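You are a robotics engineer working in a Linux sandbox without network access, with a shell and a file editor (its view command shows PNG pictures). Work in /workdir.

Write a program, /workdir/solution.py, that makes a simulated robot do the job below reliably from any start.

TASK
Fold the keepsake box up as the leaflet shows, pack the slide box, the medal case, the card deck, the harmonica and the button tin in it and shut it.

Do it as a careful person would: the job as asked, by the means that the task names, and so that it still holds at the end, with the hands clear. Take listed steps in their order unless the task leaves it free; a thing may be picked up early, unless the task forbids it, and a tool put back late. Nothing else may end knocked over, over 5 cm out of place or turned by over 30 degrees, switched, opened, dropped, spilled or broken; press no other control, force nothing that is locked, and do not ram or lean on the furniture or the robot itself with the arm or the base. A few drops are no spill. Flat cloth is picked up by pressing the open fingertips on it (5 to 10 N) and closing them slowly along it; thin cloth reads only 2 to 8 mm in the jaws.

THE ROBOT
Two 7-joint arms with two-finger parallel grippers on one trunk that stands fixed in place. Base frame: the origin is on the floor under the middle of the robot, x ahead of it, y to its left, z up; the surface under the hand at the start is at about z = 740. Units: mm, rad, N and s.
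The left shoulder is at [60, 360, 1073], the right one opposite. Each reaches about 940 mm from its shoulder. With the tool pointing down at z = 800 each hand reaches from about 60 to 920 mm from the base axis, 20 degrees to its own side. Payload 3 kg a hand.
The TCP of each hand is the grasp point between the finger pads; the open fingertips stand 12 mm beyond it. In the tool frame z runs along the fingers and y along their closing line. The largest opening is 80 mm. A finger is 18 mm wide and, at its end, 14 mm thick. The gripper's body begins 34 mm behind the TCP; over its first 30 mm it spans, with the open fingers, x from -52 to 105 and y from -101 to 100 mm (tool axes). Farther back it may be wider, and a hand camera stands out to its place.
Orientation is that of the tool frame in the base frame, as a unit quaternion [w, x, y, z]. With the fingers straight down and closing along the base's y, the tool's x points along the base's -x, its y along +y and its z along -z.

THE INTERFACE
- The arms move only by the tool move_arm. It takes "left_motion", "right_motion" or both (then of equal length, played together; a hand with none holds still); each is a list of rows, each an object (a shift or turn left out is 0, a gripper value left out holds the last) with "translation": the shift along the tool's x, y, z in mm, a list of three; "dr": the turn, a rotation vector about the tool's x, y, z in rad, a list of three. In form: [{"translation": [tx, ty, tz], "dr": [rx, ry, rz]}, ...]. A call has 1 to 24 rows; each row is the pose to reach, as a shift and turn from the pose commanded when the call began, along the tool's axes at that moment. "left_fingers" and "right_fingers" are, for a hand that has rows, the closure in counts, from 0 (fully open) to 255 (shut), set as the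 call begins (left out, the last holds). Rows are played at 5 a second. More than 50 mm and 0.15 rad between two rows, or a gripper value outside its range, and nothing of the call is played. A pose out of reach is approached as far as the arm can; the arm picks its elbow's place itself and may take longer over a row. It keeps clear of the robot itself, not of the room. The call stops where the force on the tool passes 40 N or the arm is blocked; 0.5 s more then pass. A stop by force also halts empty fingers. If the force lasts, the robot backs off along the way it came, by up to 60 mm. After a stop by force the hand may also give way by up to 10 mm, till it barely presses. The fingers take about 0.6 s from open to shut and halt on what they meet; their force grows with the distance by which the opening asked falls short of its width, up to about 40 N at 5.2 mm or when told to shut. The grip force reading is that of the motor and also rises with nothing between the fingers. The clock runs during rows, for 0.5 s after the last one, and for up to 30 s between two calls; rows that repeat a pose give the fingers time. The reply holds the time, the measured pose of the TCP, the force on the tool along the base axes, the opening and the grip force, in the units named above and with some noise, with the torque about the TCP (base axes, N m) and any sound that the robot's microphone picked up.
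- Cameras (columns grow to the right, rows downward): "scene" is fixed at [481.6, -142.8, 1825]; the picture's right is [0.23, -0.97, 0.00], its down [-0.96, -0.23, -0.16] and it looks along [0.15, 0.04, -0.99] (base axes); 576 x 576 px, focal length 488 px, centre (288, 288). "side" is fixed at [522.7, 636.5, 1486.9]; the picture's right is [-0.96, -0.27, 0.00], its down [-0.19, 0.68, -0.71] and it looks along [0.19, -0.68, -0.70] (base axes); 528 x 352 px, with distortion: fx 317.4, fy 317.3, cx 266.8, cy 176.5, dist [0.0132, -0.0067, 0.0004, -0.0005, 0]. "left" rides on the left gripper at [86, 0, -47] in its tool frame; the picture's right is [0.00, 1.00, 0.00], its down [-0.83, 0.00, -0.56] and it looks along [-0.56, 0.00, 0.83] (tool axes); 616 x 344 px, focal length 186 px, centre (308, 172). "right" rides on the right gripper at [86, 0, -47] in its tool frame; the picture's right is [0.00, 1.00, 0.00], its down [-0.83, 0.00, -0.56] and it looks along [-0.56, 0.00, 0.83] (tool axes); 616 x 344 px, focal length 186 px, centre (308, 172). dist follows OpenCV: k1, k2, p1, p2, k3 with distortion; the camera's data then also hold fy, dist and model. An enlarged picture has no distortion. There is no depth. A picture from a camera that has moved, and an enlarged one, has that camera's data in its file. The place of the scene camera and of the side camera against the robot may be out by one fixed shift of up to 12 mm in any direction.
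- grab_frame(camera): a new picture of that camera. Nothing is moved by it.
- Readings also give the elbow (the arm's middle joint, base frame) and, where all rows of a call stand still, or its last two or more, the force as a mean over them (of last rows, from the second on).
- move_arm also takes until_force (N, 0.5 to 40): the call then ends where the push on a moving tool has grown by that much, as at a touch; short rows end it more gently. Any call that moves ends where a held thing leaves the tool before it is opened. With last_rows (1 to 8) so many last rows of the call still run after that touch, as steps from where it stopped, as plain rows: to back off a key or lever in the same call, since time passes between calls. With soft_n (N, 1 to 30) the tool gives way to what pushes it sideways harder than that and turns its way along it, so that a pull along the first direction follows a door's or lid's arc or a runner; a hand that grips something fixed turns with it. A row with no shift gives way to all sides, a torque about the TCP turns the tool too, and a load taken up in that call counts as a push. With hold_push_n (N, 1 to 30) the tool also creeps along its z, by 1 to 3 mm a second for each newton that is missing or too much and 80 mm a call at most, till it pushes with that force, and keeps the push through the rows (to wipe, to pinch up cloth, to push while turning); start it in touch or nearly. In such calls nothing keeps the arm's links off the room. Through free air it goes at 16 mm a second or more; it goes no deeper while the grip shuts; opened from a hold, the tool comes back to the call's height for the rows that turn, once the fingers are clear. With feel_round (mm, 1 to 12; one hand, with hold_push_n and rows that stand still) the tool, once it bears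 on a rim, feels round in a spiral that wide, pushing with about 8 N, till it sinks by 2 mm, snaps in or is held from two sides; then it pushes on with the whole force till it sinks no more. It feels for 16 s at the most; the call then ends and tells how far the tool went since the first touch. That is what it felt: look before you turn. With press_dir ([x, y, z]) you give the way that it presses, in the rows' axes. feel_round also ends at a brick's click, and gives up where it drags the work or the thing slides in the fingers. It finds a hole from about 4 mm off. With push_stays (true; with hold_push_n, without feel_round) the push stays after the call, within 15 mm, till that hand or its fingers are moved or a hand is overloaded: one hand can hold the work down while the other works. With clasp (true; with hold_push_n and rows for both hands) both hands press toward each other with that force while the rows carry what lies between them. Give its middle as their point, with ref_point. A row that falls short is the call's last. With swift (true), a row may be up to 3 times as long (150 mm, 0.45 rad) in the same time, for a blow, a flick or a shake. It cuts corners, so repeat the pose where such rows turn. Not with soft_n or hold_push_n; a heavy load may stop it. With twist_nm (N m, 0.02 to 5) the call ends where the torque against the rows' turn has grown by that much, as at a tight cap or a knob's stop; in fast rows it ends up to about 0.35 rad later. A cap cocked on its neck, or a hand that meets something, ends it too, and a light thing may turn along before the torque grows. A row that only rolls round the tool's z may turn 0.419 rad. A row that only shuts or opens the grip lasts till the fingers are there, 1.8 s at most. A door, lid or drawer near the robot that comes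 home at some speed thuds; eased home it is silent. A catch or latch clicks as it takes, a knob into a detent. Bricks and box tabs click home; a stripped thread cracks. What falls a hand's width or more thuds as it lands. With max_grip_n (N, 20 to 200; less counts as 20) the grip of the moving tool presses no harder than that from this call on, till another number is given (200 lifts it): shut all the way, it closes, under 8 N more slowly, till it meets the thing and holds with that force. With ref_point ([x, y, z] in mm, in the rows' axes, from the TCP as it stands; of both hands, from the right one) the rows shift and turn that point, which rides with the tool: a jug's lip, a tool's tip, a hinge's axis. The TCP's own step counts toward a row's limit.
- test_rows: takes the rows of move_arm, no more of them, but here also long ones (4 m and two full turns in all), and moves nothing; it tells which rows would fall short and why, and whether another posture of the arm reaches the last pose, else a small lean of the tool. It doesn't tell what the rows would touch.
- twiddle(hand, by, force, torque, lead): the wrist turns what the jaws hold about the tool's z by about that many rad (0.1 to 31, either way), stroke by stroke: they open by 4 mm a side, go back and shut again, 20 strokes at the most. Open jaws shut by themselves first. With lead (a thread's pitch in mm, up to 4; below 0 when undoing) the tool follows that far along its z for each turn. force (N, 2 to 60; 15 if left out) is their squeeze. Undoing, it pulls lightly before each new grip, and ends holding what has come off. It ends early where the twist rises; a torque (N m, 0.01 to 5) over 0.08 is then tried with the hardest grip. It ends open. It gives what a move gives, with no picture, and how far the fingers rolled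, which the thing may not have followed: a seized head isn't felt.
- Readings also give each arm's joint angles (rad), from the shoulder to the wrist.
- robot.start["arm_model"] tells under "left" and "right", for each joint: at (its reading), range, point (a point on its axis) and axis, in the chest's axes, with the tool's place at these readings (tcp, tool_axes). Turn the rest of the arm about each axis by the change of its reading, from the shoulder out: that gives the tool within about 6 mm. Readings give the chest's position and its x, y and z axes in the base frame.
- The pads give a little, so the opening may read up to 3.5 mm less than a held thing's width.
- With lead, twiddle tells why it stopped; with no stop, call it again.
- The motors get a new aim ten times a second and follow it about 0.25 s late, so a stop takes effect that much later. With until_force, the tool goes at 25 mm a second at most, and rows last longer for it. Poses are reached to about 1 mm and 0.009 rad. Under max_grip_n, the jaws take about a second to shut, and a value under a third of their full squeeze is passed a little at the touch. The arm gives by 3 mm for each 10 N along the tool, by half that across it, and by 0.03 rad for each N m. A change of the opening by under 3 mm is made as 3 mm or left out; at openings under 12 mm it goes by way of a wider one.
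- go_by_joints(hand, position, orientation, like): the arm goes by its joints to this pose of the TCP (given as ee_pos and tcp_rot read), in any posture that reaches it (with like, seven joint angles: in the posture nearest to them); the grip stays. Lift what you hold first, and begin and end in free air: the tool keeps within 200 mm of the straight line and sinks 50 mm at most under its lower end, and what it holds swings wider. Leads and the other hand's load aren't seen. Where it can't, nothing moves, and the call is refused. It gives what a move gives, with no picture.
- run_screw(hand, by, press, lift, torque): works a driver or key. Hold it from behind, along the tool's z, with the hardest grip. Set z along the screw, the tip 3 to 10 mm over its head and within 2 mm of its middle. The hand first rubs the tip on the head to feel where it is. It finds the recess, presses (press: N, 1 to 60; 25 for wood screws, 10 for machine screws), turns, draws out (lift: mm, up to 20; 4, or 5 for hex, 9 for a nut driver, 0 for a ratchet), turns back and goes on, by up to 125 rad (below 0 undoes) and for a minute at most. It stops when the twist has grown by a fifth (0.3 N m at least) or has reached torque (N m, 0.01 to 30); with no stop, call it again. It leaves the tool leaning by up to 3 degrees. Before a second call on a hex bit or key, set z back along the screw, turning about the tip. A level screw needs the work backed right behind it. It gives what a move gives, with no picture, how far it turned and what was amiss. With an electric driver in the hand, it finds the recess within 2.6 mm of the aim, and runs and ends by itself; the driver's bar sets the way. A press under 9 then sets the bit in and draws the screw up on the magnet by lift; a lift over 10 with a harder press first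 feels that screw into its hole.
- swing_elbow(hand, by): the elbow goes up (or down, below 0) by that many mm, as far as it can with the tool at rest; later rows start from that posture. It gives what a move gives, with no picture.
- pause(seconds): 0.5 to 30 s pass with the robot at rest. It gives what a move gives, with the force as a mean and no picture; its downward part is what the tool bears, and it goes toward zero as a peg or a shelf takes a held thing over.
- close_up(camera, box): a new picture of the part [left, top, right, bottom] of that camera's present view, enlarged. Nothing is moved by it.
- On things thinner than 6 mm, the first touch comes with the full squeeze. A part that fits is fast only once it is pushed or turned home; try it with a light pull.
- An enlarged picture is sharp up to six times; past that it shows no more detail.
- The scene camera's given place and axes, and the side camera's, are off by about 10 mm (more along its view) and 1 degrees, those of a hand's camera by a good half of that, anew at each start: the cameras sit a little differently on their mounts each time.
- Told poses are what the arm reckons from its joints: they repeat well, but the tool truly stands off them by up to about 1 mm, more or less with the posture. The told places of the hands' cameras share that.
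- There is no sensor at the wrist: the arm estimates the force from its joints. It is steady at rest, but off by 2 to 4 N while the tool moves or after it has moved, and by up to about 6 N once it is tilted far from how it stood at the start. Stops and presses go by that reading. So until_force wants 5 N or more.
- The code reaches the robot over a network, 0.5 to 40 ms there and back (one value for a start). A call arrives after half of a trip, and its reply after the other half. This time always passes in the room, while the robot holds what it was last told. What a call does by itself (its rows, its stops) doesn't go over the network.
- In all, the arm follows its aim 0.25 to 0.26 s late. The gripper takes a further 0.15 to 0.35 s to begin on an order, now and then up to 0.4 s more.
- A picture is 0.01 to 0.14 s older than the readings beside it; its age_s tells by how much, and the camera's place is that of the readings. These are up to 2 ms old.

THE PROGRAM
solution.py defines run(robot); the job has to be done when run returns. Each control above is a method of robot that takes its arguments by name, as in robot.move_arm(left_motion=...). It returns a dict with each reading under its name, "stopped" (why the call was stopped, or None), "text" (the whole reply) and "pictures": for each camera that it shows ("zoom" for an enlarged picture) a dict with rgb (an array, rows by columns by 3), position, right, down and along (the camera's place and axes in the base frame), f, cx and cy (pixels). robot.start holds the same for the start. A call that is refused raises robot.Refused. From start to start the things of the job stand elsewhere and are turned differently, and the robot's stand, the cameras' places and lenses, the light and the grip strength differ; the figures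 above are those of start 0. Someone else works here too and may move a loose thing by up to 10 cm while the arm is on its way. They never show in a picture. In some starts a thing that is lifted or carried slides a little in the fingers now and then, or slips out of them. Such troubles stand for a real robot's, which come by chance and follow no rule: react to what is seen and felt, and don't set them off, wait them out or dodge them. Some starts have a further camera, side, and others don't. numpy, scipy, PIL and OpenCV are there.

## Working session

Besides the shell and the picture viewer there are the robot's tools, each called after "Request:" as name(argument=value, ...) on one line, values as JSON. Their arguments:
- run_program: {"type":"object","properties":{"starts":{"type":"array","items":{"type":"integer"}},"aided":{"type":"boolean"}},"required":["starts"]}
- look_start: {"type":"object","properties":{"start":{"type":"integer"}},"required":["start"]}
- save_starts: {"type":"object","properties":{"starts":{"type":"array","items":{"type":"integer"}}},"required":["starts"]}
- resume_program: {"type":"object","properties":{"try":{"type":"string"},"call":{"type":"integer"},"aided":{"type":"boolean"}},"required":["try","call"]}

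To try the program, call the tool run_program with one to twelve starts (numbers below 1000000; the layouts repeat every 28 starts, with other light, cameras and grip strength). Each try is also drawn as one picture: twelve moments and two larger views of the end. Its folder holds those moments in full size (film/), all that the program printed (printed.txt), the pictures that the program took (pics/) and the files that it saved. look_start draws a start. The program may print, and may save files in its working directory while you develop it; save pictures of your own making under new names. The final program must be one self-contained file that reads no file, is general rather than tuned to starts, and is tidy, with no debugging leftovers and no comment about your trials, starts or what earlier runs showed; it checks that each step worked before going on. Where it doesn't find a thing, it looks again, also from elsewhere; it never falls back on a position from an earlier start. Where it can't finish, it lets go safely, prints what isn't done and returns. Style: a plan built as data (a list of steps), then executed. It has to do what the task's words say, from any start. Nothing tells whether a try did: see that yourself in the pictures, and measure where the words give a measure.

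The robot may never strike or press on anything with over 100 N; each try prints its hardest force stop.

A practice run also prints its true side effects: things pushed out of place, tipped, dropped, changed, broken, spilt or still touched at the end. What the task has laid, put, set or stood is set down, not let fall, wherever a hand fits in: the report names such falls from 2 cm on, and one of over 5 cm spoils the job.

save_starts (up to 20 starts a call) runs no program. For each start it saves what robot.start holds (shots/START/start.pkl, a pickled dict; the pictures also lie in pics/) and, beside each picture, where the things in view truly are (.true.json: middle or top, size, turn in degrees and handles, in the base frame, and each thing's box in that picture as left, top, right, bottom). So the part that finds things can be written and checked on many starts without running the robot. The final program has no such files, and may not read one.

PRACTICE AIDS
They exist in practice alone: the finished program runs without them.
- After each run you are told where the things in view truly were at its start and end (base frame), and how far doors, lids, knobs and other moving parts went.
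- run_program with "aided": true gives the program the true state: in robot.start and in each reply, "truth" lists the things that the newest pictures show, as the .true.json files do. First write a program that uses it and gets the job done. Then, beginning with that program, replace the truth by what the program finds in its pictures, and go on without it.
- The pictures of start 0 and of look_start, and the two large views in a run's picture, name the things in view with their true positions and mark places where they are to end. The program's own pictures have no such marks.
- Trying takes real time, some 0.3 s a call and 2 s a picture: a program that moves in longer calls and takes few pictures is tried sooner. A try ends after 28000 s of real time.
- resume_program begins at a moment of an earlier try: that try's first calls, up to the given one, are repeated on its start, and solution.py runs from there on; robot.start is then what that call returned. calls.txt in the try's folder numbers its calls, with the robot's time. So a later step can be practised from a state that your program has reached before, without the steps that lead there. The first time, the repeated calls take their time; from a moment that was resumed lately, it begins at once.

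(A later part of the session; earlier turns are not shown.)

Request:
run_program(starts=[0,7,9,1,2,3,4,6,8,40], aided=true)

```text
start 0: the program ran to its end; ended at 1525 s after 1190 calls; force stops 5, the hardest at 86 N; side effects: none; picture: runs/090_start0/film.png
truly, at the start (base frame, mm): keepsake box middle [678.0, -171.0, 741.0], turned 12.0 degrees; slide box middle [614.0, 346.0, 750.0], turned 165.0 degrees; keepsake box inside top [678.0, -169.0, 743.0], turned 12.0 degrees; medal case middle [750.0, 326.0, 750.0], turned -110.0 degrees; card deck middle [568.0, -459.0, 749.0], turned -84.0 degrees; harmonica middle [729.0, -497.0, 749.0], turned 48.0 degrees; button tin middle [844.0, -459.0, 750.0], turned 35.0 degrees; keepsake box left lid wing middle [510.0, 63.0, 741.0], turned to 0.0 degrees (shut 90.0, open 0.0); keepsake box lid middle [626.0, 83.0, 741.0], turned to 0.0 degrees (shut 90.0, open 0.0); keepsake box left back ear middle [527.0, -68.0, 741.0], turned to 0.0 degrees (shut 90.0, open 0.0); keepsake box back wall middle [652.0, -41.0, 741.0], turned to -0.0 degrees (shut 90.0, open 0.0); keepsake box lid flap middle [601.0, 203.0, 741.0], turned to 0.0 degrees (shut 90.0, open 0.0); keepsake box right lid wing middle [740.0, 110.0, 741.0], turned to 0.0 degrees (shut 90.0, open 0.0); keepsake box left front ear middle [581.0, -326.0, 741.0], turned to -0.0 degrees (shut 90.0, open 0.0); keepsake box left side middle [554.0, -197.0, 741.0], turned to 0.0 degrees (shut 90.0, open 0.0); keepsake box right back ear middle [776.0, -16.0, 741.0], turned to 0.0 degrees (shut 90.0, open 0.0)
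truly, at the end (base frame, mm): keepsake box middle [623.0, -225.0, 741.0], turned 1.0 degrees; slide box middle [662.0, -260.0, 753.0], turned 91.0 degrees; keepsake box inside top [623.0, -223.0, 743.0], turned 1.0 degrees; medal case middle [666.0, -178.0, 753.0], turned 91.0 degrees; card deck middle [584.0, -260.0, 752.0], turned -179.0 degrees; harmonica middle [588.0, -157.0, 752.0], turned 1.0 degrees; button tin middle [582.0, -200.0, 753.0], turned 125.0 degrees; keepsake box left front ear middle [553.0, -329.0, 767.0], turned to 89.6 degrees (shut 90.0, open 0.0); keepsake box left side middle [522.0, -227.0, 767.0], turned to 89.8 degrees (shut 90.0, open 0.0); keepsake box left lid wing middle [528.0, -223.0, 771.0], turned to 94.4 degrees (shut 90.0, open 0.0); keepsake box wall top middle [625.0, -329.0, 793.0], turned to 89.2 degrees (shut 90.0, open 0.0); keepsake box front wall middle [625.0, -332.0, 767.0], turned to 89.4 degrees (shut 90.0, open 0.0); keepsake box inner wall middle [625.0, -325.0, 768.0], turned to 90.0 degrees (shut 90.0, open 0.0); keepsake box lid flap middle [625.0, -320.0, 768.0], turned to 86.5 degrees (shut 90.0, open 0.0); keepsake box lid middle [623.0, -218.0, 791.0], turned to 93.3 degrees (shut 90.0, open 0.0); keepsake box left back ear middle [549.0, -123.0, 767.0], turned to 89.5 degrees (shut 90.0, open 0.0)
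truly, parts that move: keepsake box left lid wing turns from 90 (shut) to 0 (open) degrees: 0 at the start, -2.3 to 161.5 on the way, 94.4 at the end; keepsake box lid turns from 90 (shut) to 0 (open) degrees: 0 at the start, -1.6 to 93.3 on the way, 93.3 at the end; keepsake box left back ear turns from 90 (shut) to 0 (open) degrees: 0 at the start, -75.8 to 149.6 on the way, 89.5 at the end; keepsake box back wall turns from 90 (shut) to 0 (open) degrees: -0 at the start, -0.3 to 90.5 on the way, 87.6 at the end; keepsake box lid flap turns from 90 (shut) to 0 (open) degrees: 0 at the start, 0 to 113.3 on the way, 86.5 at the end; keepsake box right lid wing turns from 90 (shut) to 0 (open) degrees: 0 at the start, 0 to 162.1 on the way, 95.1 at the end; keepsake box left front ear turns from 90 (shut) to 0 (open) degrees: -0 at the start, -75.4 to 142.6 on the way, 89.6 at the end; keepsake box left side turns from 90 (shut) to 0 (open) degrees: 0 at the start, 0 to 161.4 on the way, 89.8 at the end
DONE call 1190 t 1525 real 1977

start 7: the program ran to its end; ended at 1525 s after 1187 calls; force stops 7, the hardest at 48 N; side effects: none; picture: runs/090_start7/film.png
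truly, at the start (base frame, mm): keepsake box middle [644.0, -73.0, 741.0], turned -16.0 degrees; slide box middle [607.0, 364.0, 750.0], turned 142.0 degrees; keepsake box inside top [644.0, -71.0, 743.0], turned -16.0 degrees; medal case middle [882.0, 461.0, 750.0], turned -152.0 degrees; card deck middle [563.0, -369.0, 749.0], turned -25.0 degrees; harmonica middle [747.0, -418.0, 749.0], turned 15.0 degrees; button tin middle [903.0, -253.0, 750.0], turned 36.0 degrees; keepsake box left lid wing middle [603.0, 212.0, 741.0], turned to 0.0 degrees (shut 90.0, open 0.0); keepsake box inner wall middle [592.0, -255.0, 741.0], turned to 0.0 degrees (shut 90.0, open 0.0); keepsake box lid middle [715.0, 177.0, 741.0], turned to 0.0 degrees (shut 90.0, open 0.0); keepsake box wall top middle [600.0, -228.0, 741.0], turned to -0.0 degrees (shut 90.0, open 0.0); keepsake box lid flap middle [748.0, 294.0, 741.0], turned to 0.0 degrees (shut 90.0, open 0.0); keepsake box front wall middle [608.0, -200.0, 741.0], turned to -0.0 degrees (shut 90.0, open 0.0); keepsake box left front ear middle [485.0, -166.0, 741.0], turned to -0.0 degrees (shut 90.0, open 0.0); keepsake box left back ear middle [557.0, 89.0, 741.0], turned to 0.0 degrees (shut 90.0, open 0.0); keepsake box back wall middle [680.0, 54.0, 741.0], turned to -0.0 degrees (shut 90.0, open 0.0)
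truly, at the end (base frame, mm): keepsake box middle [620.0, -214.0, 741.0], turned 0.0 degrees; slide box middle [660.0, -251.0, 753.0], turned 89.0 degrees; keepsake box inside top [620.0, -212.0, 743.0], turned 0.0 degrees; medal case middle [664.0, -170.0, 753.0], turned 89.0 degrees; card deck middle [580.0, -248.0, 752.0], turned 0.0 degrees; harmonica middle [587.0, -143.0, 752.0], turned 0.0 degrees; button tin middle [580.0, -189.0, 753.0], turned 119.0 degrees; keepsake box left front ear middle [547.0, -317.0, 767.0], turned to 89.6 degrees (shut 90.0, open 0.0); keepsake box left side middle [518.0, -213.0, 767.0], turned to 89.3 degrees (shut 90.0, open 0.0); keepsake box left lid wing middle [524.0, -209.0, 772.0], turned to 93.1 degrees (shut 90.0, open 0.0); keepsake box wall top middle [619.0, -317.0, 793.0], turned to 89.2 degrees (shut 90.0, open 0.0); keepsake box front wall middle [619.0, -320.0, 767.0], turned to 89.4 degrees (shut 90.0, open 0.0); keepsake box lid flap middle [619.0, -309.0, 770.0], turned to 86.9 degrees (shut 90.0, open 0.0); keepsake box inner wall middle [619.0, -313.0, 768.0], turned to 90.0 degrees (shut 90.0, open 0.0); keepsake box lid middle [620.0, -207.0, 792.0], turned to 92.8 degrees (shut 90.0, open 0.0); keepsake box right front ear middle [692.0, -317.0, 767.0], turned to 89.6 degrees (shut 90.0, open 0.0)
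truly, parts that move: keepsake box left lid wing turns from 90 (shut) to 0 (open) degrees: 0 at the start, 0 to 159.7 on the way, 93.1 at the end; keepsake box inner wall turns from 90 (shut) to 0 (open) degrees: 0 at the start, 0 to 100.2 on the way, 90 at the end; keepsake box lid turns from 90 (shut) to 0 (open) degrees: 0 at the start, -1.4 to 92.8 on the way, 92.8 at the end; keepsake box wall top turns from 90 (shut) to 0 (open) degrees: -0 at the start, -0.2 to 97.4 on the way, 89.2 at the end; keepsake box lid flap turns from 90 (shut) to 0 (open) degrees: 0 at the start, 0 to 100 on the way, 86.9 at the end; keepsake box front wall turns from 90 (shut) to 0 (open) degrees: -0 at the start, -0.1 to 90.5 on the way, 89.4 at the end; keepsake box left front ear turns from 90 (shut) to 0 (open) degrees: -0 at the start, -77.9 to 145 on the way, 89.6 at the end; keepsake box left back ear turns from 90 (shut) to 0 (open) degrees: 0 at the start, -78.3 to 151.1 on the way, 89.5 at the end
DONE call 1187 t 1525 real 2036

start 9: the program ran to its end; ended at 1105 s after 797 calls; force stops 2, the hardest at 46 N; side effects: none; picture: runs/090_start9/film.png
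truly, at the start (base frame, mm): keepsake box middle [686.0, -140.0, 741.0], turned 17.0 degrees; slide box middle [682.0, 366.0, 750.0], turned 25.0 degrees; keepsake box inside top [685.0, -138.0, 743.0], turned 17.0 degrees; medal case middle [798.0, 274.0, 750.0], turned -54.0 degrees; card deck middle [608.0, -513.0, 749.0], turned -35.0 degrees; harmonica middle [704.0, -427.0, 749.0], turned 4.0 degrees; button tin middle [855.0, -440.0, 750.0], turned 39.0 degrees; keepsake box left front ear middle [604.0, -304.0, 741.0], turned to -0.0 degrees (shut 90.0, open 0.0); keepsake box lid middle [608.0, 107.0, 741.0], turned to 0.0 degrees (shut 90.0, open 0.0); keepsake box left side middle [564.0, -178.0, 741.0], turned to 0.0 degrees (shut 90.0, open 0.0); keepsake box lid flap middle [572.0, 224.0, 741.0], turned to 0.0 degrees (shut 90.0, open 0.0); keepsake box right lid wing middle [719.0, 146.0, 741.0], turned to 0.0 degrees (shut 90.0, open 0.0); keepsake box left lid wing middle [495.0, 76.0, 741.0], turned to 0.0 degrees (shut 90.0, open 0.0); keepsake box back wall middle [646.0, -14.0, 741.0], turned to -0.0 degrees (shut 90.0, open 0.0); keepsake box right back ear middle [767.0, 24.0, 741.0], turned to 0.0 degrees (shut 90.0, open 0.0); keepsake box left back ear middle [525.0, -52.0, 741.0], turned to 0.0 degrees (shut 90.0, open 0.0)
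truly, at the end (base frame, mm): keepsake box middle [597.0, -64.0, 742.0], turned 0.0 degrees; slide box middle [680.0, 470.0, 750.0], turned 1.0 degrees; keepsake box inside top [597.0, -62.0, 743.0], turned 0.0 degrees; medal case middle [803.0, 410.0, 750.0], turned 0.0 degrees; card deck middle [608.0, -513.0, 749.0], turned -35.0 degrees; harmonica middle [704.0, -427.0, 749.0], turned 4.0 degrees; button tin middle [855.0, -440.0, 750.0], turned 39.0 degrees; keepsake box left lid wing middle [478.0, 198.0, 741.0], turned to -0.0 degrees (shut 90.0, open 0.0); keepsake box lid flap middle [595.0, 318.0, 742.0], turned to 0.6 degrees (shut 90.0, open 0.0); keepsake box left front ear middle [525.0, -169.0, 767.0], turned to 87.5 degrees (shut 90.0, open 0.0); keepsake box wall top middle [597.0, -202.0, 785.0], turned to 34.2 degrees (shut 90.0, open 0.0); keepsake box inner wall middle [597.0, -178.0, 797.0], turned to 75.0 degrees (shut 90.0, open 0.0); keepsake box front wall middle [597.0, -186.0, 762.0], turned to 52.1 degrees (shut 90.0, open 0.0); keepsake box lid middle [596.0, 195.0, 741.0], turned to 0.0 degrees (shut 90.0, open 0.0); keepsake box left side middle [495.0, -64.0, 767.0], turned to 90.2 degrees (shut 90.0, open 0.0)
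truly, parts that move: keepsake box left front ear turns from 90 (shut) to 0 (open) degrees: -0 at the start, -76.5 to 146.4 on the way, 87.5 at the end; keepsake box lid turns from 90 (shut) to 0 (open) degrees: 0 at the start, -1.6 to 0.3 on the way, 0 at the end; keepsake box left side turns from 90 (shut) to 0 (open) degrees: 0 at the start, 0 to 161.7 on the way, 90.2 at the end; keepsake box lid flap turns from 90 (shut) to 0 (open) degrees: 0 at the start, 0 to 0.6 on the way, 0.6 at the end; keepsake box right lid wing turns from 90 (shut) to 0 (open) degrees: 0 at the start, 0 to 0.2 on the way, 0.2 at the end; keepsake box left lid wing turns from 90 (shut) to 0 (open) degrees: 0 at the start, 0 to 0 on the way, -0 at the end; keepsake box back wall turns from 90 (shut) to 0 (open) degrees: -0 at the start, -2.3 to 1.6 on the way, -0 at the end; keepsake box right back ear turns from 90 (shut) to 0 (open) degrees: 0 at the start, -78.2 to 150.6 on the way, 85.9 at the end
GAVE UP roll the inner wall into its slots the tabs of the front wall do not catch call 791 t 1096

start 1: the program ran to its end; ended at 1145 s after 864 calls; force stops 0; side effects: keep box on the floor; picture: runs/090_start1/film.png
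truly, at the start (base frame, mm): keepsake box middle [689.0, -36.0, 741.0], turned 12.0 degrees; slide box middle [917.0, 278.0, 750.0], turned 58.0 degrees; keepsake box inside top [689.0, -34.0, 743.0], turned 12.0 degrees; medal case middle [760.0, 401.0, 750.0], turned 126.0 degrees; card deck middle [915.0, -325.0, 749.0], turned -56.0 degrees; harmonica middle [703.0, -341.0, 749.0], turned 74.0 degrees; button tin middle [820.0, -409.0, 750.0], turned 87.0 degrees; keepsake box lid middle [635.0, 217.0, 741.0], turned to 0.0 degrees (shut 90.0, open 0.0); keepsake box left lid wing middle [520.0, 196.0, 741.0], turned to 0.0 degrees (shut 90.0, open 0.0); keepsake box lid flap middle [610.0, 337.0, 741.0], turned to 0.0 degrees (shut 90.0, open 0.0); keepsake box back wall middle [662.0, 93.0, 741.0], turned to -0.0 degrees (shut 90.0, open 0.0); keepsake box right lid wing middle [749.0, 245.0, 741.0], turned to 0.0 degrees (shut 90.0, open 0.0); keepsake box left back ear middle [538.0, 66.0, 741.0], turned to 0.0 degrees (shut 90.0, open 0.0); keepsake box right back ear middle [786.0, 119.0, 741.0], turned to 0.0 degrees (shut 90.0, open 0.0); keepsake box left side middle [565.0, -63.0, 741.0], turned to 0.0 degrees (shut 90.0, open 0.0); keepsake box right side middle [814.0, -10.0, 741.0], turned to 0.0 degrees (shut 90.0, open 0.0)
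truly, at the end (base frame, mm): keepsake box middle [594.0, -119.0, 2.0], turned -170.0 degrees; slide box middle [917.0, 278.0, 750.0], turned 58.0 degrees; keepsake box inside top [594.0, -120.0, 3.0], turned -170.0 degrees; medal case middle [754.0, 457.0, 750.0], turned -179.0 degrees; card deck middle [915.0, -325.0, 749.0], turned -56.0 degrees; harmonica middle [703.0, -341.0, 749.0], turned 74.0 degrees; button tin middle [820.0, -409.0, 750.0], turned 87.0 degrees
truly, parts that move: keepsake box lid turns from 90 (shut) to 0 (open) degrees: 0 at the start, -2.9 to 0.1 on the way, -2.9 at the end; keepsake box left lid wing turns from 90 (shut) to 0 (open) degrees: 0 at the start, 0 to 1 on the way, 0.8 at the end; keepsake box lid flap turns from 90 (shut) to 0 (open) degrees: 0 at the start, 0 to 0.3 on the way, 0.2 at the end; keepsake box back wall turns from 90 (shut) to 0 (open) degrees: -0 at the start, -3.2 to 0.5 on the way, -3.2 at the end; keepsake box right lid wing turns from 90 (shut) to 0 (open) degrees: 0 at the start, 0 to 165.7 on the way, 97.3 at the end; keepsake box left back ear turns from 90 (shut) to 0 (open) degrees: 0 at the start, -75.8 to 151.3 on the way, 86.7 at the end; keepsake box right back ear turns from 90 (shut) to 0 (open) degrees: 0 at the start, -78.8 to 151 on the way, 86.2 at the end; keepsake box left side turns from 90 (shut) to 0 (open) degrees: 0 at the start, 0 to 161.4 on the way, 90.4 at the end
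GAVE UP raise the near wing the blank is lost from sight call 861 t 1139

start 2: the program ran to its end; ended at 1606 s after 1238 calls; force stops 3, the hardest at 45 N; side effects: none; picture: runs/090_start2/film.png
truly, at the start (base frame, mm): keepsake box middle [610.0, -154.0, 741.0], turned 26.0 degrees; slide box middle [736.0, 324.0, 750.0], turned -146.0 degrees; keepsake box inside top [609.0, -152.0, 743.0], turned 26.0 degrees; medal case middle [879.0, 244.0, 750.0], turned -155.0 degrees; card deck middle [602.0, -518.0, 749.0], turned -129.0 degrees; harmonica middle [862.0, -377.0, 749.0], turned -111.0 degrees; button tin middle [717.0, -435.0, 750.0], turned -92.0 degrees; keepsake box left front ear middle [554.0, -329.0, 741.0], turned to 0.0 degrees (shut 90.0, open 0.0); keepsake box right lid wing middle [599.0, 134.0, 741.0], turned to 0.0 degrees (shut 90.0, open 0.0); keepsake box left side middle [496.0, -210.0, 741.0], turned to 0.0 degrees (shut 90.0, open 0.0); keepsake box lid middle [495.0, 79.0, 741.0], turned to 0.0 degrees (shut 90.0, open 0.0); keepsake box front wall middle [668.0, -273.0, 741.0], turned to -0.0 degrees (shut 90.0, open 0.0); keepsake box wall top middle [681.0, -298.0, 741.0], turned to -0.0 degrees (shut 90.0, open 0.0); keepsake box inner wall middle [694.0, -324.0, 741.0], turned to -0.0 degrees (shut 90.0, open 0.0); keepsake box lid flap middle [441.0, 189.0, 741.0], turned to 0.0 degrees (shut 90.0, open 0.0); keepsake box right back ear middle [666.0, 20.0, 741.0], turned to 0.0 degrees (shut 90.0, open 0.0)
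truly, at the end (base frame, mm): keepsake box middle [622.0, -216.0, 741.0], turned 0.0 degrees; slide box middle [661.0, -253.0, 753.0], turned 89.0 degrees; keepsake box inside top [622.0, -215.0, 743.0], turned 0.0 degrees; medal case middle [666.0, -173.0, 753.0], turned 89.0 degrees; card deck middle [582.0, -252.0, 752.0], turned 179.0 degrees; harmonica middle [591.0, -146.0, 752.0], turned 180.0 degrees; button tin middle [582.0, -190.0, 753.0], turned -3.0 degrees; keepsake box left front ear middle [549.0, -319.0, 767.0], turned to 89.6 degrees (shut 90.0, open 0.0); keepsake box left side middle [520.0, -216.0, 767.0], turned to 89.5 degrees (shut 90.0, open 0.0); keepsake box left lid wing middle [527.0, -212.0, 771.0], turned to 94.5 degrees (shut 90.0, open 0.0); keepsake box wall top middle [621.0, -320.0, 793.0], turned to 88.9 degrees (shut 90.0, open 0.0); keepsake box front wall middle [621.0, -323.0, 767.0], turned to 89.4 degrees (shut 90.0, open 0.0); keepsake box inner wall middle [621.0, -316.0, 768.0], turned to 90.3 degrees (shut 90.0, open 0.0); keepsake box lid flap middle [621.0, -312.0, 769.0], turned to 86.6 degrees (shut 90.0, open 0.0); keepsake box lid middle [622.0, -209.0, 791.0], turned to 93.1 degrees (shut 90.0, open 0.0); keepsake box left back ear middle [550.0, -112.0, 767.0], turned to 89.4 degrees (shut 90.0, open 0.0)
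truly, parts that move: keepsake box left front ear turns from 90 (shut) to 0 (open) degrees: 0 at the start, -73.3 to 143.5 on the way, 89.6 at the end; keepsake box right lid wing turns from 90 (shut) to 0 (open) degrees: 0 at the start, 0 to 160.9 on the way, 94.1 at the end; keepsake box left side turns from 90 (shut) to 0 (open) degrees: 0 at the start, 0 to 160.7 on the way, 89.5 at the end; keepsake box lid turns from 90 (shut) to 0 (open) degrees: 0 at the start, -1.5 to 93.1 on the way, 93.1 at the end; keepsake box front wall turns from 90 (shut) to 0 (open) degrees: -0 at the start, -0.1 to 90.5 on the way, 89.4 at the end; keepsake box wall top turns from 90 (shut) to 0 (open) degrees: -0 at the start, -0.2 to 101.7 on the way, 88.9 at the end; keepsake box inner wall turns from 90 (shut) to 0 (open) degrees: -0 at the start, -5.9 to 109.4 on the way, 90.3 at the end; keepsake box lid flap turns from 90 (shut) to 0 (open) degrees: 0 at the start, 0 to 111.2 on the way, 86.6 at the end
DONE call 1238 t 1606 real 2081

start 3: the program ran to its end; ended at 1724 s after 1283 calls; force stops 4, the hardest at 43 N; side effects: none; picture: runs/090_start3/film.png
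truly, at the start (base frame, mm): keepsake box middle [671.0, 14.0, 741.0], turned -13.0 degrees; slide box middle [556.0, 502.0, 750.0], turned 146.0 degrees; keepsake box inside top [671.0, 16.0, 743.0], turned -13.0 degrees; medal case middle [727.0, 562.0, 750.0], turned -13.0 degrees; card deck middle [598.0, -293.0, 749.0], turned -10.0 degrees; harmonica middle [734.0, -314.0, 749.0], turned 112.0 degrees; button tin middle [853.0, -152.0, 750.0], turned -177.0 degrees; keepsake box left front ear middle [518.0, -87.0, 741.0], turned to -0.0 degrees (shut 90.0, open 0.0); keepsake box inner wall middle [629.0, -171.0, 741.0], turned to 0.0 degrees (shut 90.0, open 0.0); keepsake box wall top middle [635.0, -143.0, 741.0], turned to -0.0 degrees (shut 90.0, open 0.0); keepsake box front wall middle [642.0, -115.0, 741.0], turned to -0.0 degrees (shut 90.0, open 0.0); keepsake box left lid wing middle [615.0, 296.0, 741.0], turned to 0.0 degrees (shut 90.0, open 0.0); keepsake box left side middle [547.0, 42.0, 741.0], turned to 0.0 degrees (shut 90.0, open 0.0); keepsake box lid middle [728.0, 267.0, 741.0], turned to 0.0 degrees (shut 90.0, open 0.0); keepsake box left back ear middle [576.0, 171.0, 741.0], turned to 0.0 degrees (shut 90.0, open 0.0); keepsake box lid flap middle [755.0, 387.0, 741.0], turned to 0.0 degrees (shut 90.0, open 0.0)
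truly, at the end (base frame, mm): keepsake box middle [622.0, -224.0, 741.0], turned 0.0 degrees; slide box middle [660.0, -259.0, 753.0], turned 90.0 degrees; keepsake box inside top [622.0, -223.0, 743.0], turned 0.0 degrees; medal case middle [666.0, -176.0, 753.0], turned -90.0 degrees; card deck middle [578.0, -261.0, 752.0], turned 0.0 degrees; harmonica middle [589.0, -153.0, 752.0], turned 180.0 degrees; button tin middle [582.0, -199.0, 753.0], turned -86.0 degrees; keepsake box left front ear middle [550.0, -328.0, 767.0], turned to 89.6 degrees (shut 90.0, open 0.0); keepsake box left side middle [521.0, -224.0, 767.0], turned to 89.7 degrees (shut 90.0, open 0.0); keepsake box left lid wing middle [527.0, -220.0, 771.0], turned to 93.9 degrees (shut 90.0, open 0.0); keepsake box wall top middle [622.0, -328.0, 793.0], turned to 89.6 degrees (shut 90.0, open 0.0); keepsake box front wall middle [622.0, -331.0, 767.0], turned to 89.4 degrees (shut 90.0, open 0.0); keepsake box inner wall middle [622.0, -324.0, 767.0], turned to 89.6 degrees (shut 90.0, open 0.0); keepsake box lid flap middle [622.0, -319.0, 769.0], turned to 86.7 degrees (shut 90.0, open 0.0); keepsake box lid middle [622.0, -217.0, 791.0], turned to 93.1 degrees (shut 90.0, open 0.0); keepsake box left back ear middle [549.0, -121.0, 767.0], turned to 89.4 degrees (shut 90.0, open 0.0)
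truly, parts that move: keepsake box left front ear turns from 90 (shut) to 0 (open) degrees: -0 at the start, -78.1 to 143.4 on the way, 89.6 at the end; keepsake box inner wall turns from 90 (shut) to 0 (open) degrees: 0 at the start, -6 to 109.2 on the way, 89.6 at the end; keepsake box wall top turns from 90 (shut) to 0 (open) degrees: -0 at the start, -0.2 to 104.6 on the way, 89.6 at the end; keepsake box front wall turns from 90 (shut) to 0 (open) degrees: -0 at the start, -0.1 to 90.6 on the way, 89.4 at the end; keepsake box left lid wing turns from 90 (shut) to 0 (open) degrees: 0 at the start, -2.5 to 160.9 on the way, 93.9 at the end; keepsake box left side turns from 90 (shut) to 0 (open) degrees: 0 at the start, 0 to 162.2 on the way, 89.7 at the end; keepsake box lid turns from 90 (shut) to 0 (open) degrees: 0 at the start, -3.3 to 93.1 on the way, 93.1 at the end; keepsake box left back ear turns from 90 (shut) to 0 (open) degrees: 0 at the start, -78.6 to 149.3 on the way, 89.4 at the end
DONE call 1283 t 1724 real 2194

start 4: the program ran to its end; ended at 1385 s after 1014 calls; force stops 1, the hardest at 45 N; side effects: none; picture: runs/090_start4/film.png
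truly, at the start (base frame, mm): keepsake box middle [668.0, -31.0, 741.0], turned 21.0 degrees; slide box middle [533.0, 497.0, 750.0], turned -84.0 degrees; keepsake box inside top [667.0, -30.0, 743.0], turned 21.0 degrees; medal case middle [787.0, 420.0, 750.0], turned 131.0 degrees; card deck middle [508.0, -417.0, 749.0], turned -95.0 degrees; harmonica middle [592.0, -393.0, 749.0], turned -106.0 degrees; button tin middle [616.0, -288.0, 750.0], turned -158.0 degrees; keepsake box lid middle [576.0, 211.0, 741.0], turned to 0.0 degrees (shut 90.0, open 0.0); keepsake box lid flap middle [532.0, 325.0, 741.0], turned to 0.0 degrees (shut 90.0, open 0.0); keepsake box right lid wing middle [684.0, 256.0, 741.0], turned to 0.0 degrees (shut 90.0, open 0.0); keepsake box left lid wing middle [465.0, 173.0, 741.0], turned to 0.0 degrees (shut 90.0, open 0.0); keepsake box back wall middle [621.0, 92.0, 741.0], turned to -0.0 degrees (shut 90.0, open 0.0); keepsake box right back ear middle [740.0, 137.0, 741.0], turned to 0.0 degrees (shut 90.0, open 0.0); keepsake box left back ear middle [502.0, 47.0, 741.0], turned to 0.0 degrees (shut 90.0, open 0.0); keepsake box left front ear middle [596.0, -200.0, 741.0], turned to -0.0 degrees (shut 90.0, open 0.0); keepsake box left side middle [549.0, -77.0, 741.0], turned to 0.0 degrees (shut 90.0, open 0.0)
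truly, at the end (base frame, mm): keepsake box middle [600.0, -32.0, 741.0], turned -1.0 degrees; slide box middle [533.0, 497.0, 750.0], turned -84.0 degrees; keepsake box inside top [600.0, -30.0, 743.0], turned -1.0 degrees; medal case middle [644.0, 7.0, 753.0], turned 89.0 degrees; card deck middle [508.0, -417.0, 749.0], turned -95.0 degrees; harmonica middle [537.0, 38.0, 777.0], turned 179.0 degrees; button tin middle [695.0, -340.0, 750.0], turned 172.0 degrees; keepsake box left lid wing middle [510.0, 232.0, 762.0], turned to 95.4 degrees (shut 90.0, open 0.0); keepsake box lid flap middle [607.0, 337.0, 761.0], turned to 65.9 degrees (shut 90.0, open 0.0); keepsake box left front ear middle [526.0, -134.0, 767.0], turned to 89.6 degrees (shut 90.0, open 0.0); keepsake box lid middle [605.0, 227.0, 741.0], turned to -0.0 degrees (shut 90.0, open 0.0); keepsake box wall top middle [599.0, -135.0, 793.0], turned to 90.3 degrees (shut 90.0, open 0.0); keepsake box front wall middle [599.0, -139.0, 767.0], turned to 89.4 degrees (shut 90.0, open 0.0); keepsake box inner wall middle [599.0, -132.0, 767.0], turned to 88.9 degrees (shut 90.0, open 0.0); keepsake box left back ear middle [529.0, 77.0, 767.0], turned to 81.4 degrees (shut 90.0, open 0.0); keepsake box right lid wing middle [699.0, 229.0, 762.0], turned to 98.1 degrees (shut 90.0, open 0.0)
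truly, parts that move: keepsake box lid turns from 90 (shut) to 0 (open) degrees: 0 at the start, 0 to 0.9 on the way, -0 at the end; keepsake box lid flap turns from 90 (shut) to 0 (open) degrees: 0 at the start, 0 to 114.5 on the way, 65.9 at the end; keepsake box right lid wing turns from 90 (shut) to 0 (open) degrees: 0 at the start, 0 to 166.9 on the way, 98.1 at the end; keepsake box left lid wing turns from 90 (shut) to 0 (open) degrees: 0 at the start, 0 to 162.2 on the way, 95.4 at the end; keepsake box back wall turns from 90 (shut) to 0 (open) degrees: -0 at the start, -0.3 to 1.1 on the way, 0 at the end; keepsake box right back ear turns from 90 (shut) to 0 (open) degrees: 0 at the start, -78.8 to 147 on the way, 84.1 at the end; keepsake box left back ear turns from 90 (shut) to 0 (open) degrees: 0 at the start, -75.3 to 150.9 on the way, 81.4 at the end; keepsake box left front ear turns from 90 (shut) to 0 (open) degrees: -0 at the start, -74.9 to 145.5 on the way, 89.6 at the end
GAVE UP pack the harmonica the harmonica is lost from sight call 1013 t 1381

start 6: the program ran to its end; ended at 1669 s after 1223 calls; force stops 4, the hardest at 40 N; side effects: none; picture: runs/090_start6/film.png
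truly, at the start (base frame, mm): keepsake box middle [662.0, -60.0, 741.0], turned 18.0 degrees; slide box middle [568.0, 487.0, 750.0], turned 12.0 degrees; keepsake box inside top [662.0, -58.0, 743.0], turned 18.0 degrees; medal case middle [788.0, 392.0, 750.0], turned -133.0 degrees; card deck middle [542.0, -384.0, 749.0], turned -47.0 degrees; harmonica middle [697.0, -488.0, 749.0], turned 52.0 degrees; button tin middle [748.0, -371.0, 750.0], turned -124.0 degrees; keepsake box left lid wing middle [468.0, 152.0, 741.0], turned to 0.0 degrees (shut 90.0, open 0.0); keepsake box lid middle [580.0, 186.0, 741.0], turned to 0.0 degrees (shut 90.0, open 0.0); keepsake box left front ear middle [584.0, -226.0, 741.0], turned to -0.0 degrees (shut 90.0, open 0.0); keepsake box left back ear middle [500.0, 25.0, 741.0], turned to 0.0 degrees (shut 90.0, open 0.0); keepsake box lid flap middle [542.0, 302.0, 741.0], turned to 0.0 degrees (shut 90.0, open 0.0); keepsake box back wall middle [621.0, 65.0, 741.0], turned to -0.0 degrees (shut 90.0, open 0.0); keepsake box left side middle [542.0, -100.0, 741.0], turned to 0.0 degrees (shut 90.0, open 0.0); keepsake box right lid wing middle [691.0, 226.0, 741.0], turned to 0.0 degrees (shut 90.0, open 0.0); keepsake box front wall middle [704.0, -186.0, 741.0], turned to -0.0 degrees (shut 90.0, open 0.0)
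truly, at the end (base frame, mm): keepsake box middle [619.0, -214.0, 741.0], turned 0.0 degrees; slide box middle [656.0, -252.0, 753.0], turned -90.0 degrees; keepsake box inside top [619.0, -212.0, 743.0], turned 0.0 degrees; medal case middle [662.0, -171.0, 753.0], turned 90.0 degrees; card deck middle [579.0, -250.0, 752.0], turned 0.0 degrees; harmonica middle [584.0, -145.0, 752.0], turned 0.0 degrees; button tin middle [580.0, -190.0, 753.0], turned -33.0 degrees; keepsake box left front ear middle [547.0, -318.0, 767.0], turned to 89.6 degrees (shut 90.0, open 0.0); keepsake box left side middle [517.0, -215.0, 767.0], turned to 89.3 degrees (shut 90.0, open 0.0); keepsake box left lid wing middle [524.0, -211.0, 771.0], turned to 95.4 degrees (shut 90.0, open 0.0); keepsake box wall top middle [620.0, -318.0, 793.0], turned to 89.4 degrees (shut 90.0, open 0.0); keepsake box front wall middle [620.0, -321.0, 767.0], turned to 89.4 degrees (shut 90.0, open 0.0); keepsake box inner wall middle [620.0, -314.0, 768.0], turned to 89.8 degrees (shut 90.0, open 0.0); keepsake box lid flap middle [620.0, -309.0, 770.0], turned to 86.8 degrees (shut 90.0, open 0.0); keepsake box lid middle [619.0, -207.0, 792.0], turned to 92.9 degrees (shut 90.0, open 0.0); keepsake box right front ear middle [692.0, -317.0, 767.0], turned to 89.6 degrees (shut 90.0, open 0.0)
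truly, parts that move: keepsake box left lid wing turns from 90 (shut) to 0 (open) degrees: 0 at the start, 0 to 163.1 on the way, 95.4 at the end; keepsake box lid turns from 90 (shut) to 0 (open) degrees: 0 at the start, -1.3 to 92.9 on the way, 92.9 at the end; keepsake box left front ear turns from 90 (shut) to 0 (open) degrees: -0 at the start, -75.4 to 142.4 on the way, 89.6 at the end; keepsake box left back ear turns from 90 (shut) to 0 (open) degrees: 0 at the start, -75.8 to 150.5 on the way, 89.5 at the end; keepsake box lid flap turns from 90 (shut) to 0 (open) degrees: 0 at the start, 0 to 100.2 on the way, 86.8 at the end; keepsake box back wall turns from 90 (shut) to 0 (open) degrees: -0 at the start, -0.2 to 90.5 on the way, 87.6 at the end; keepsake box left side turns from 90 (shut) to 0 (open) degrees: 0 at the start, 0 to 161.4 on the way, 89.3 at the end; keepsake box right lid wing turns from 90 (shut) to 0 (open) degrees: 0 at the start, 0 to 166.7 on the way, 98.3 at the end
DONE call 1223 t 1669 real 2188

start 8: the program ran to its end; ended at 1548 s after 1156 calls; force stops 2, the hardest at 44 N; side effects: none; picture: runs/090_start8/film.png
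truly, at the start (base frame, mm): keepsake box middle [633.0, -10.0, 741.0], turned 8.0 degrees; slide box middle [917.0, 392.0, 750.0], turned -144.0 degrees; keepsake box inside top [633.0, -8.0, 743.0], turned 8.0 degrees; medal case middle [715.0, 524.0, 750.0], turned 117.0 degrees; card deck middle [579.0, -421.0, 749.0], turned 144.0 degrees; harmonica middle [792.0, -394.0, 749.0], turned 56.0 degrees; button tin middle [554.0, -308.0, 750.0], turned 148.0 degrees; keepsake box left front ear middle [526.0, -159.0, 741.0], turned to -0.0 degrees (shut 90.0, open 0.0); keepsake box lid middle [596.0, 247.0, 741.0], turned to 0.0 degrees (shut 90.0, open 0.0); keepsake box left lid wing middle [480.0, 234.0, 741.0], turned to 0.0 degrees (shut 90.0, open 0.0); keepsake box lid flap middle [579.0, 368.0, 741.0], turned to 0.0 degrees (shut 90.0, open 0.0); keepsake box back wall middle [614.0, 121.0, 741.0], turned to -0.0 degrees (shut 90.0, open 0.0); keepsake box left back ear middle [489.0, 103.0, 741.0], turned to 0.0 degrees (shut 90.0, open 0.0); keepsake box inner wall middle [660.0, -197.0, 741.0], turned to 0.0 degrees (shut 90.0, open 0.0); keepsake box wall top middle [656.0, -169.0, 741.0], turned to -0.0 degrees (shut 90.0, open 0.0); keepsake box right lid wing middle [712.0, 267.0, 741.0], turned to 0.0 degrees (shut 90.0, open 0.0)
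truly, at the end (base frame, mm): keepsake box middle [620.0, -211.0, 741.0], turned 0.0 degrees; slide box middle [659.0, -250.0, 753.0], turned 90.0 degrees; keepsake box inside top [620.0, -210.0, 743.0], turned 0.0 degrees; medal case middle [663.0, -170.0, 753.0], turned 91.0 degrees; card deck middle [581.0, -248.0, 752.0], turned -179.0 degrees; harmonica middle [584.0, -142.0, 752.0], turned 1.0 degrees; button tin middle [580.0, -186.0, 753.0], turned -122.0 degrees; keepsake box left front ear middle [549.0, -315.0, 767.0], turned to 89.6 degrees (shut 90.0, open 0.0); keepsake box left side middle [519.0, -212.0, 767.0], turned to 89.7 degrees (shut 90.0, open 0.0); keepsake box left lid wing middle [525.0, -208.0, 771.0], turned to 94.3 degrees (shut 90.0, open 0.0); keepsake box wall top middle [621.0, -315.0, 793.0], turned to 90.2 degrees (shut 90.0, open 0.0); keepsake box front wall middle [621.0, -318.0, 767.0], turned to 89.4 degrees (shut 90.0, open 0.0); keepsake box inner wall middle [621.0, -311.0, 767.0], turned to 89.0 degrees (shut 90.0, open 0.0); keepsake box lid flap middle [621.0, -307.0, 769.0], turned to 86.7 degrees (shut 90.0, open 0.0); keepsake box lid middle [620.0, -204.0, 791.0], turned to 93.0 degrees (shut 90.0, open 0.0); keepsake box right front ear middle [693.0, -314.0, 767.0], turned to 89.6 degrees (shut 90.0, open 0.0)
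truly, parts that move: keepsake box left front ear turns from 90 (shut) to 0 (open) degrees: -0 at the start, -76.7 to 144.9 on the way, 89.6 at the end; keepsake box lid turns from 90 (shut) to 0 (open) degrees: 0 at the start, -1.4 to 93 on the way, 93 at the end; keepsake box left lid wing turns from 90 (shut) to 0 (open) degrees: 0 at the start, -1.9 to 161.6 on the way, 94.3 at the end; keepsake box lid flap turns from 90 (shut) to 0 (open) degrees: 0 at the start, 0 to 110.7 on the way, 86.7 at the end; keepsake box back wall turns from 90 (shut) to 0 (open) degrees: -0 at the start, -0.2 to 90.5 on the way, 87.6 at the end; keepsake box left back ear turns from 90 (shut) to 0 (open) degrees: 0 at the start, -77.1 to 150.7 on the way, 89.5 at the end; keepsake box inner wall turns from 90 (shut) to 0 (open) degrees: 0 at the start, -6 to 102 on the way, 89 at the end; keepsake box wall top turns from 90 (shut) to 0 (open) degrees: -0 at the start, -0.2 to 102.4 on the way, 90.2 at the end
DONE call 1156 t 1548 real 2059

start 40: the program ran to its end; ended at 1695 s after 1223 calls; force stops 1, the hardest at 40 N; side effects: none; picture: runs/090_start40/film.png
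truly, at the start (base frame, mm): keepsake box middle [708.0, 6.0, 741.0], turned -173.0 degrees; slide box middle [570.0, 421.0, 750.0], turned 119.0 degrees; keepsake box inside top [708.0, 4.0, 743.0], turned -173.0 degrees; medal case middle [722.0, 385.0, 750.0], turned 34.0 degrees; card deck middle [524.0, -358.0, 749.0], turned 102.0 degrees; harmonica middle [511.0, -193.0, 749.0], turned 77.0 degrees; button tin middle [907.0, -398.0, 750.0], turned 85.0 degrees; keepsake box right front ear middle [566.0, 122.0, 741.0], turned to -0.0 degrees (shut 90.0, open 0.0); keepsake box inner wall middle [685.0, 194.0, 741.0], turned to 0.0 degrees (shut 90.0, open 0.0); keepsake box wall top middle [688.0, 166.0, 741.0], turned to -0.0 degrees (shut 90.0, open 0.0); keepsake box front wall middle [692.0, 137.0, 741.0], turned to -0.0 degrees (shut 90.0, open 0.0); keepsake box right lid wing middle [623.0, -269.0, 741.0], turned to 0.0 degrees (shut 90.0, open 0.0); keepsake box right back ear middle [598.0, -140.0, 741.0], turned to 0.0 degrees (shut 90.0, open 0.0); keepsake box right side middle [582.0, -10.0, 741.0], turned to 0.0 degrees (shut 90.0, open 0.0); keepsake box lid middle [739.0, -252.0, 741.0], turned to 0.0 degrees (shut 90.0, open 0.0); keepsake box lid flap middle [754.0, -373.0, 741.0], turned to 0.0 degrees (shut 90.0, open 0.0)
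truly, at the end (base frame, mm): keepsake box middle [622.0, 219.0, 741.0], turned -180.0 degrees; slide box middle [659.0, 254.0, 753.0], turned 91.0 degrees; keepsake box inside top [622.0, 217.0, 743.0], turned -180.0 degrees; medal case middle [664.0, 173.0, 753.0], turned -90.0 degrees; card deck middle [581.0, 255.0, 752.0], turned -180.0 degrees; harmonica middle [587.0, 149.0, 752.0], turned -1.0 degrees; button tin middle [581.0, 192.0, 753.0], turned 175.0 degrees; keepsake box right front ear middle [550.0, 322.0, 767.0], turned to 89.6 degrees (shut 90.0, open 0.0); keepsake box right side middle [520.0, 218.0, 767.0], turned to 89.9 degrees (shut 90.0, open 0.0); keepsake box right lid wing middle [526.0, 215.0, 771.0], turned to 94.2 degrees (shut 90.0, open 0.0); keepsake box wall top middle [622.0, 322.0, 793.0], turned to 89.9 degrees (shut 90.0, open 0.0); keepsake box front wall middle [622.0, 325.0, 767.0], turned to 89.4 degrees (shut 90.0, open 0.0); keepsake box inner wall middle [622.0, 318.0, 767.0], turned to 89.3 degrees (shut 90.0, open 0.0); keepsake box lid flap middle [622.0, 314.0, 769.0], turned to 86.7 degrees (shut 90.0, open 0.0); keepsake box lid middle [622.0, 211.0, 791.0], turned to 93.0 degrees (shut 90.0, open 0.0); keepsake box left front ear middle [694.0, 322.0, 767.0], turned to 89.6 degrees (shut 90.0, open 0.0)
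truly, parts that move: keepsake box right front ear turns from 90 (shut) to 0 (open) degrees: -0 at the start, -77 to 145.7 on the way, 89.6 at the end; keepsake box inner wall turns from 90 (shut) to 0 (open) degrees: 0 at the start, -6.1 to 100.3 on the way, 89.3 at the end; keepsake box wall top turns from 90 (shut) to 0 (open) degrees: -0 at the start, -0.2 to 106.3 on the way, 89.9 at the end; keepsake box front wall turns from 90 (shut) to 0 (open) degrees: -0 at the start, -0 to 90.5 on the way, 89.4 at the end; keepsake box right lid wing turns from 90 (shut) to 0 (open) degrees: 0 at the start, 0 to 160.9 on the way, 94.2 at the end; keepsake box right back ear turns from 90 (shut) to 0 (open) degrees: 0 at the start, -77.5 to 153.2 on the way, 89.5 at the end; keepsake box right side turns from 90 (shut) to 0 (open) degrees: 0 at the start, 0 to 161.9 on the way, 89.9 at the end; keepsake box lid turns from 90 (shut) to 0 (open) degrees: 0 at the start, -1.3 to 93 on the way, 93 at the end
DONE call 1223 t 1695 real 2161
```

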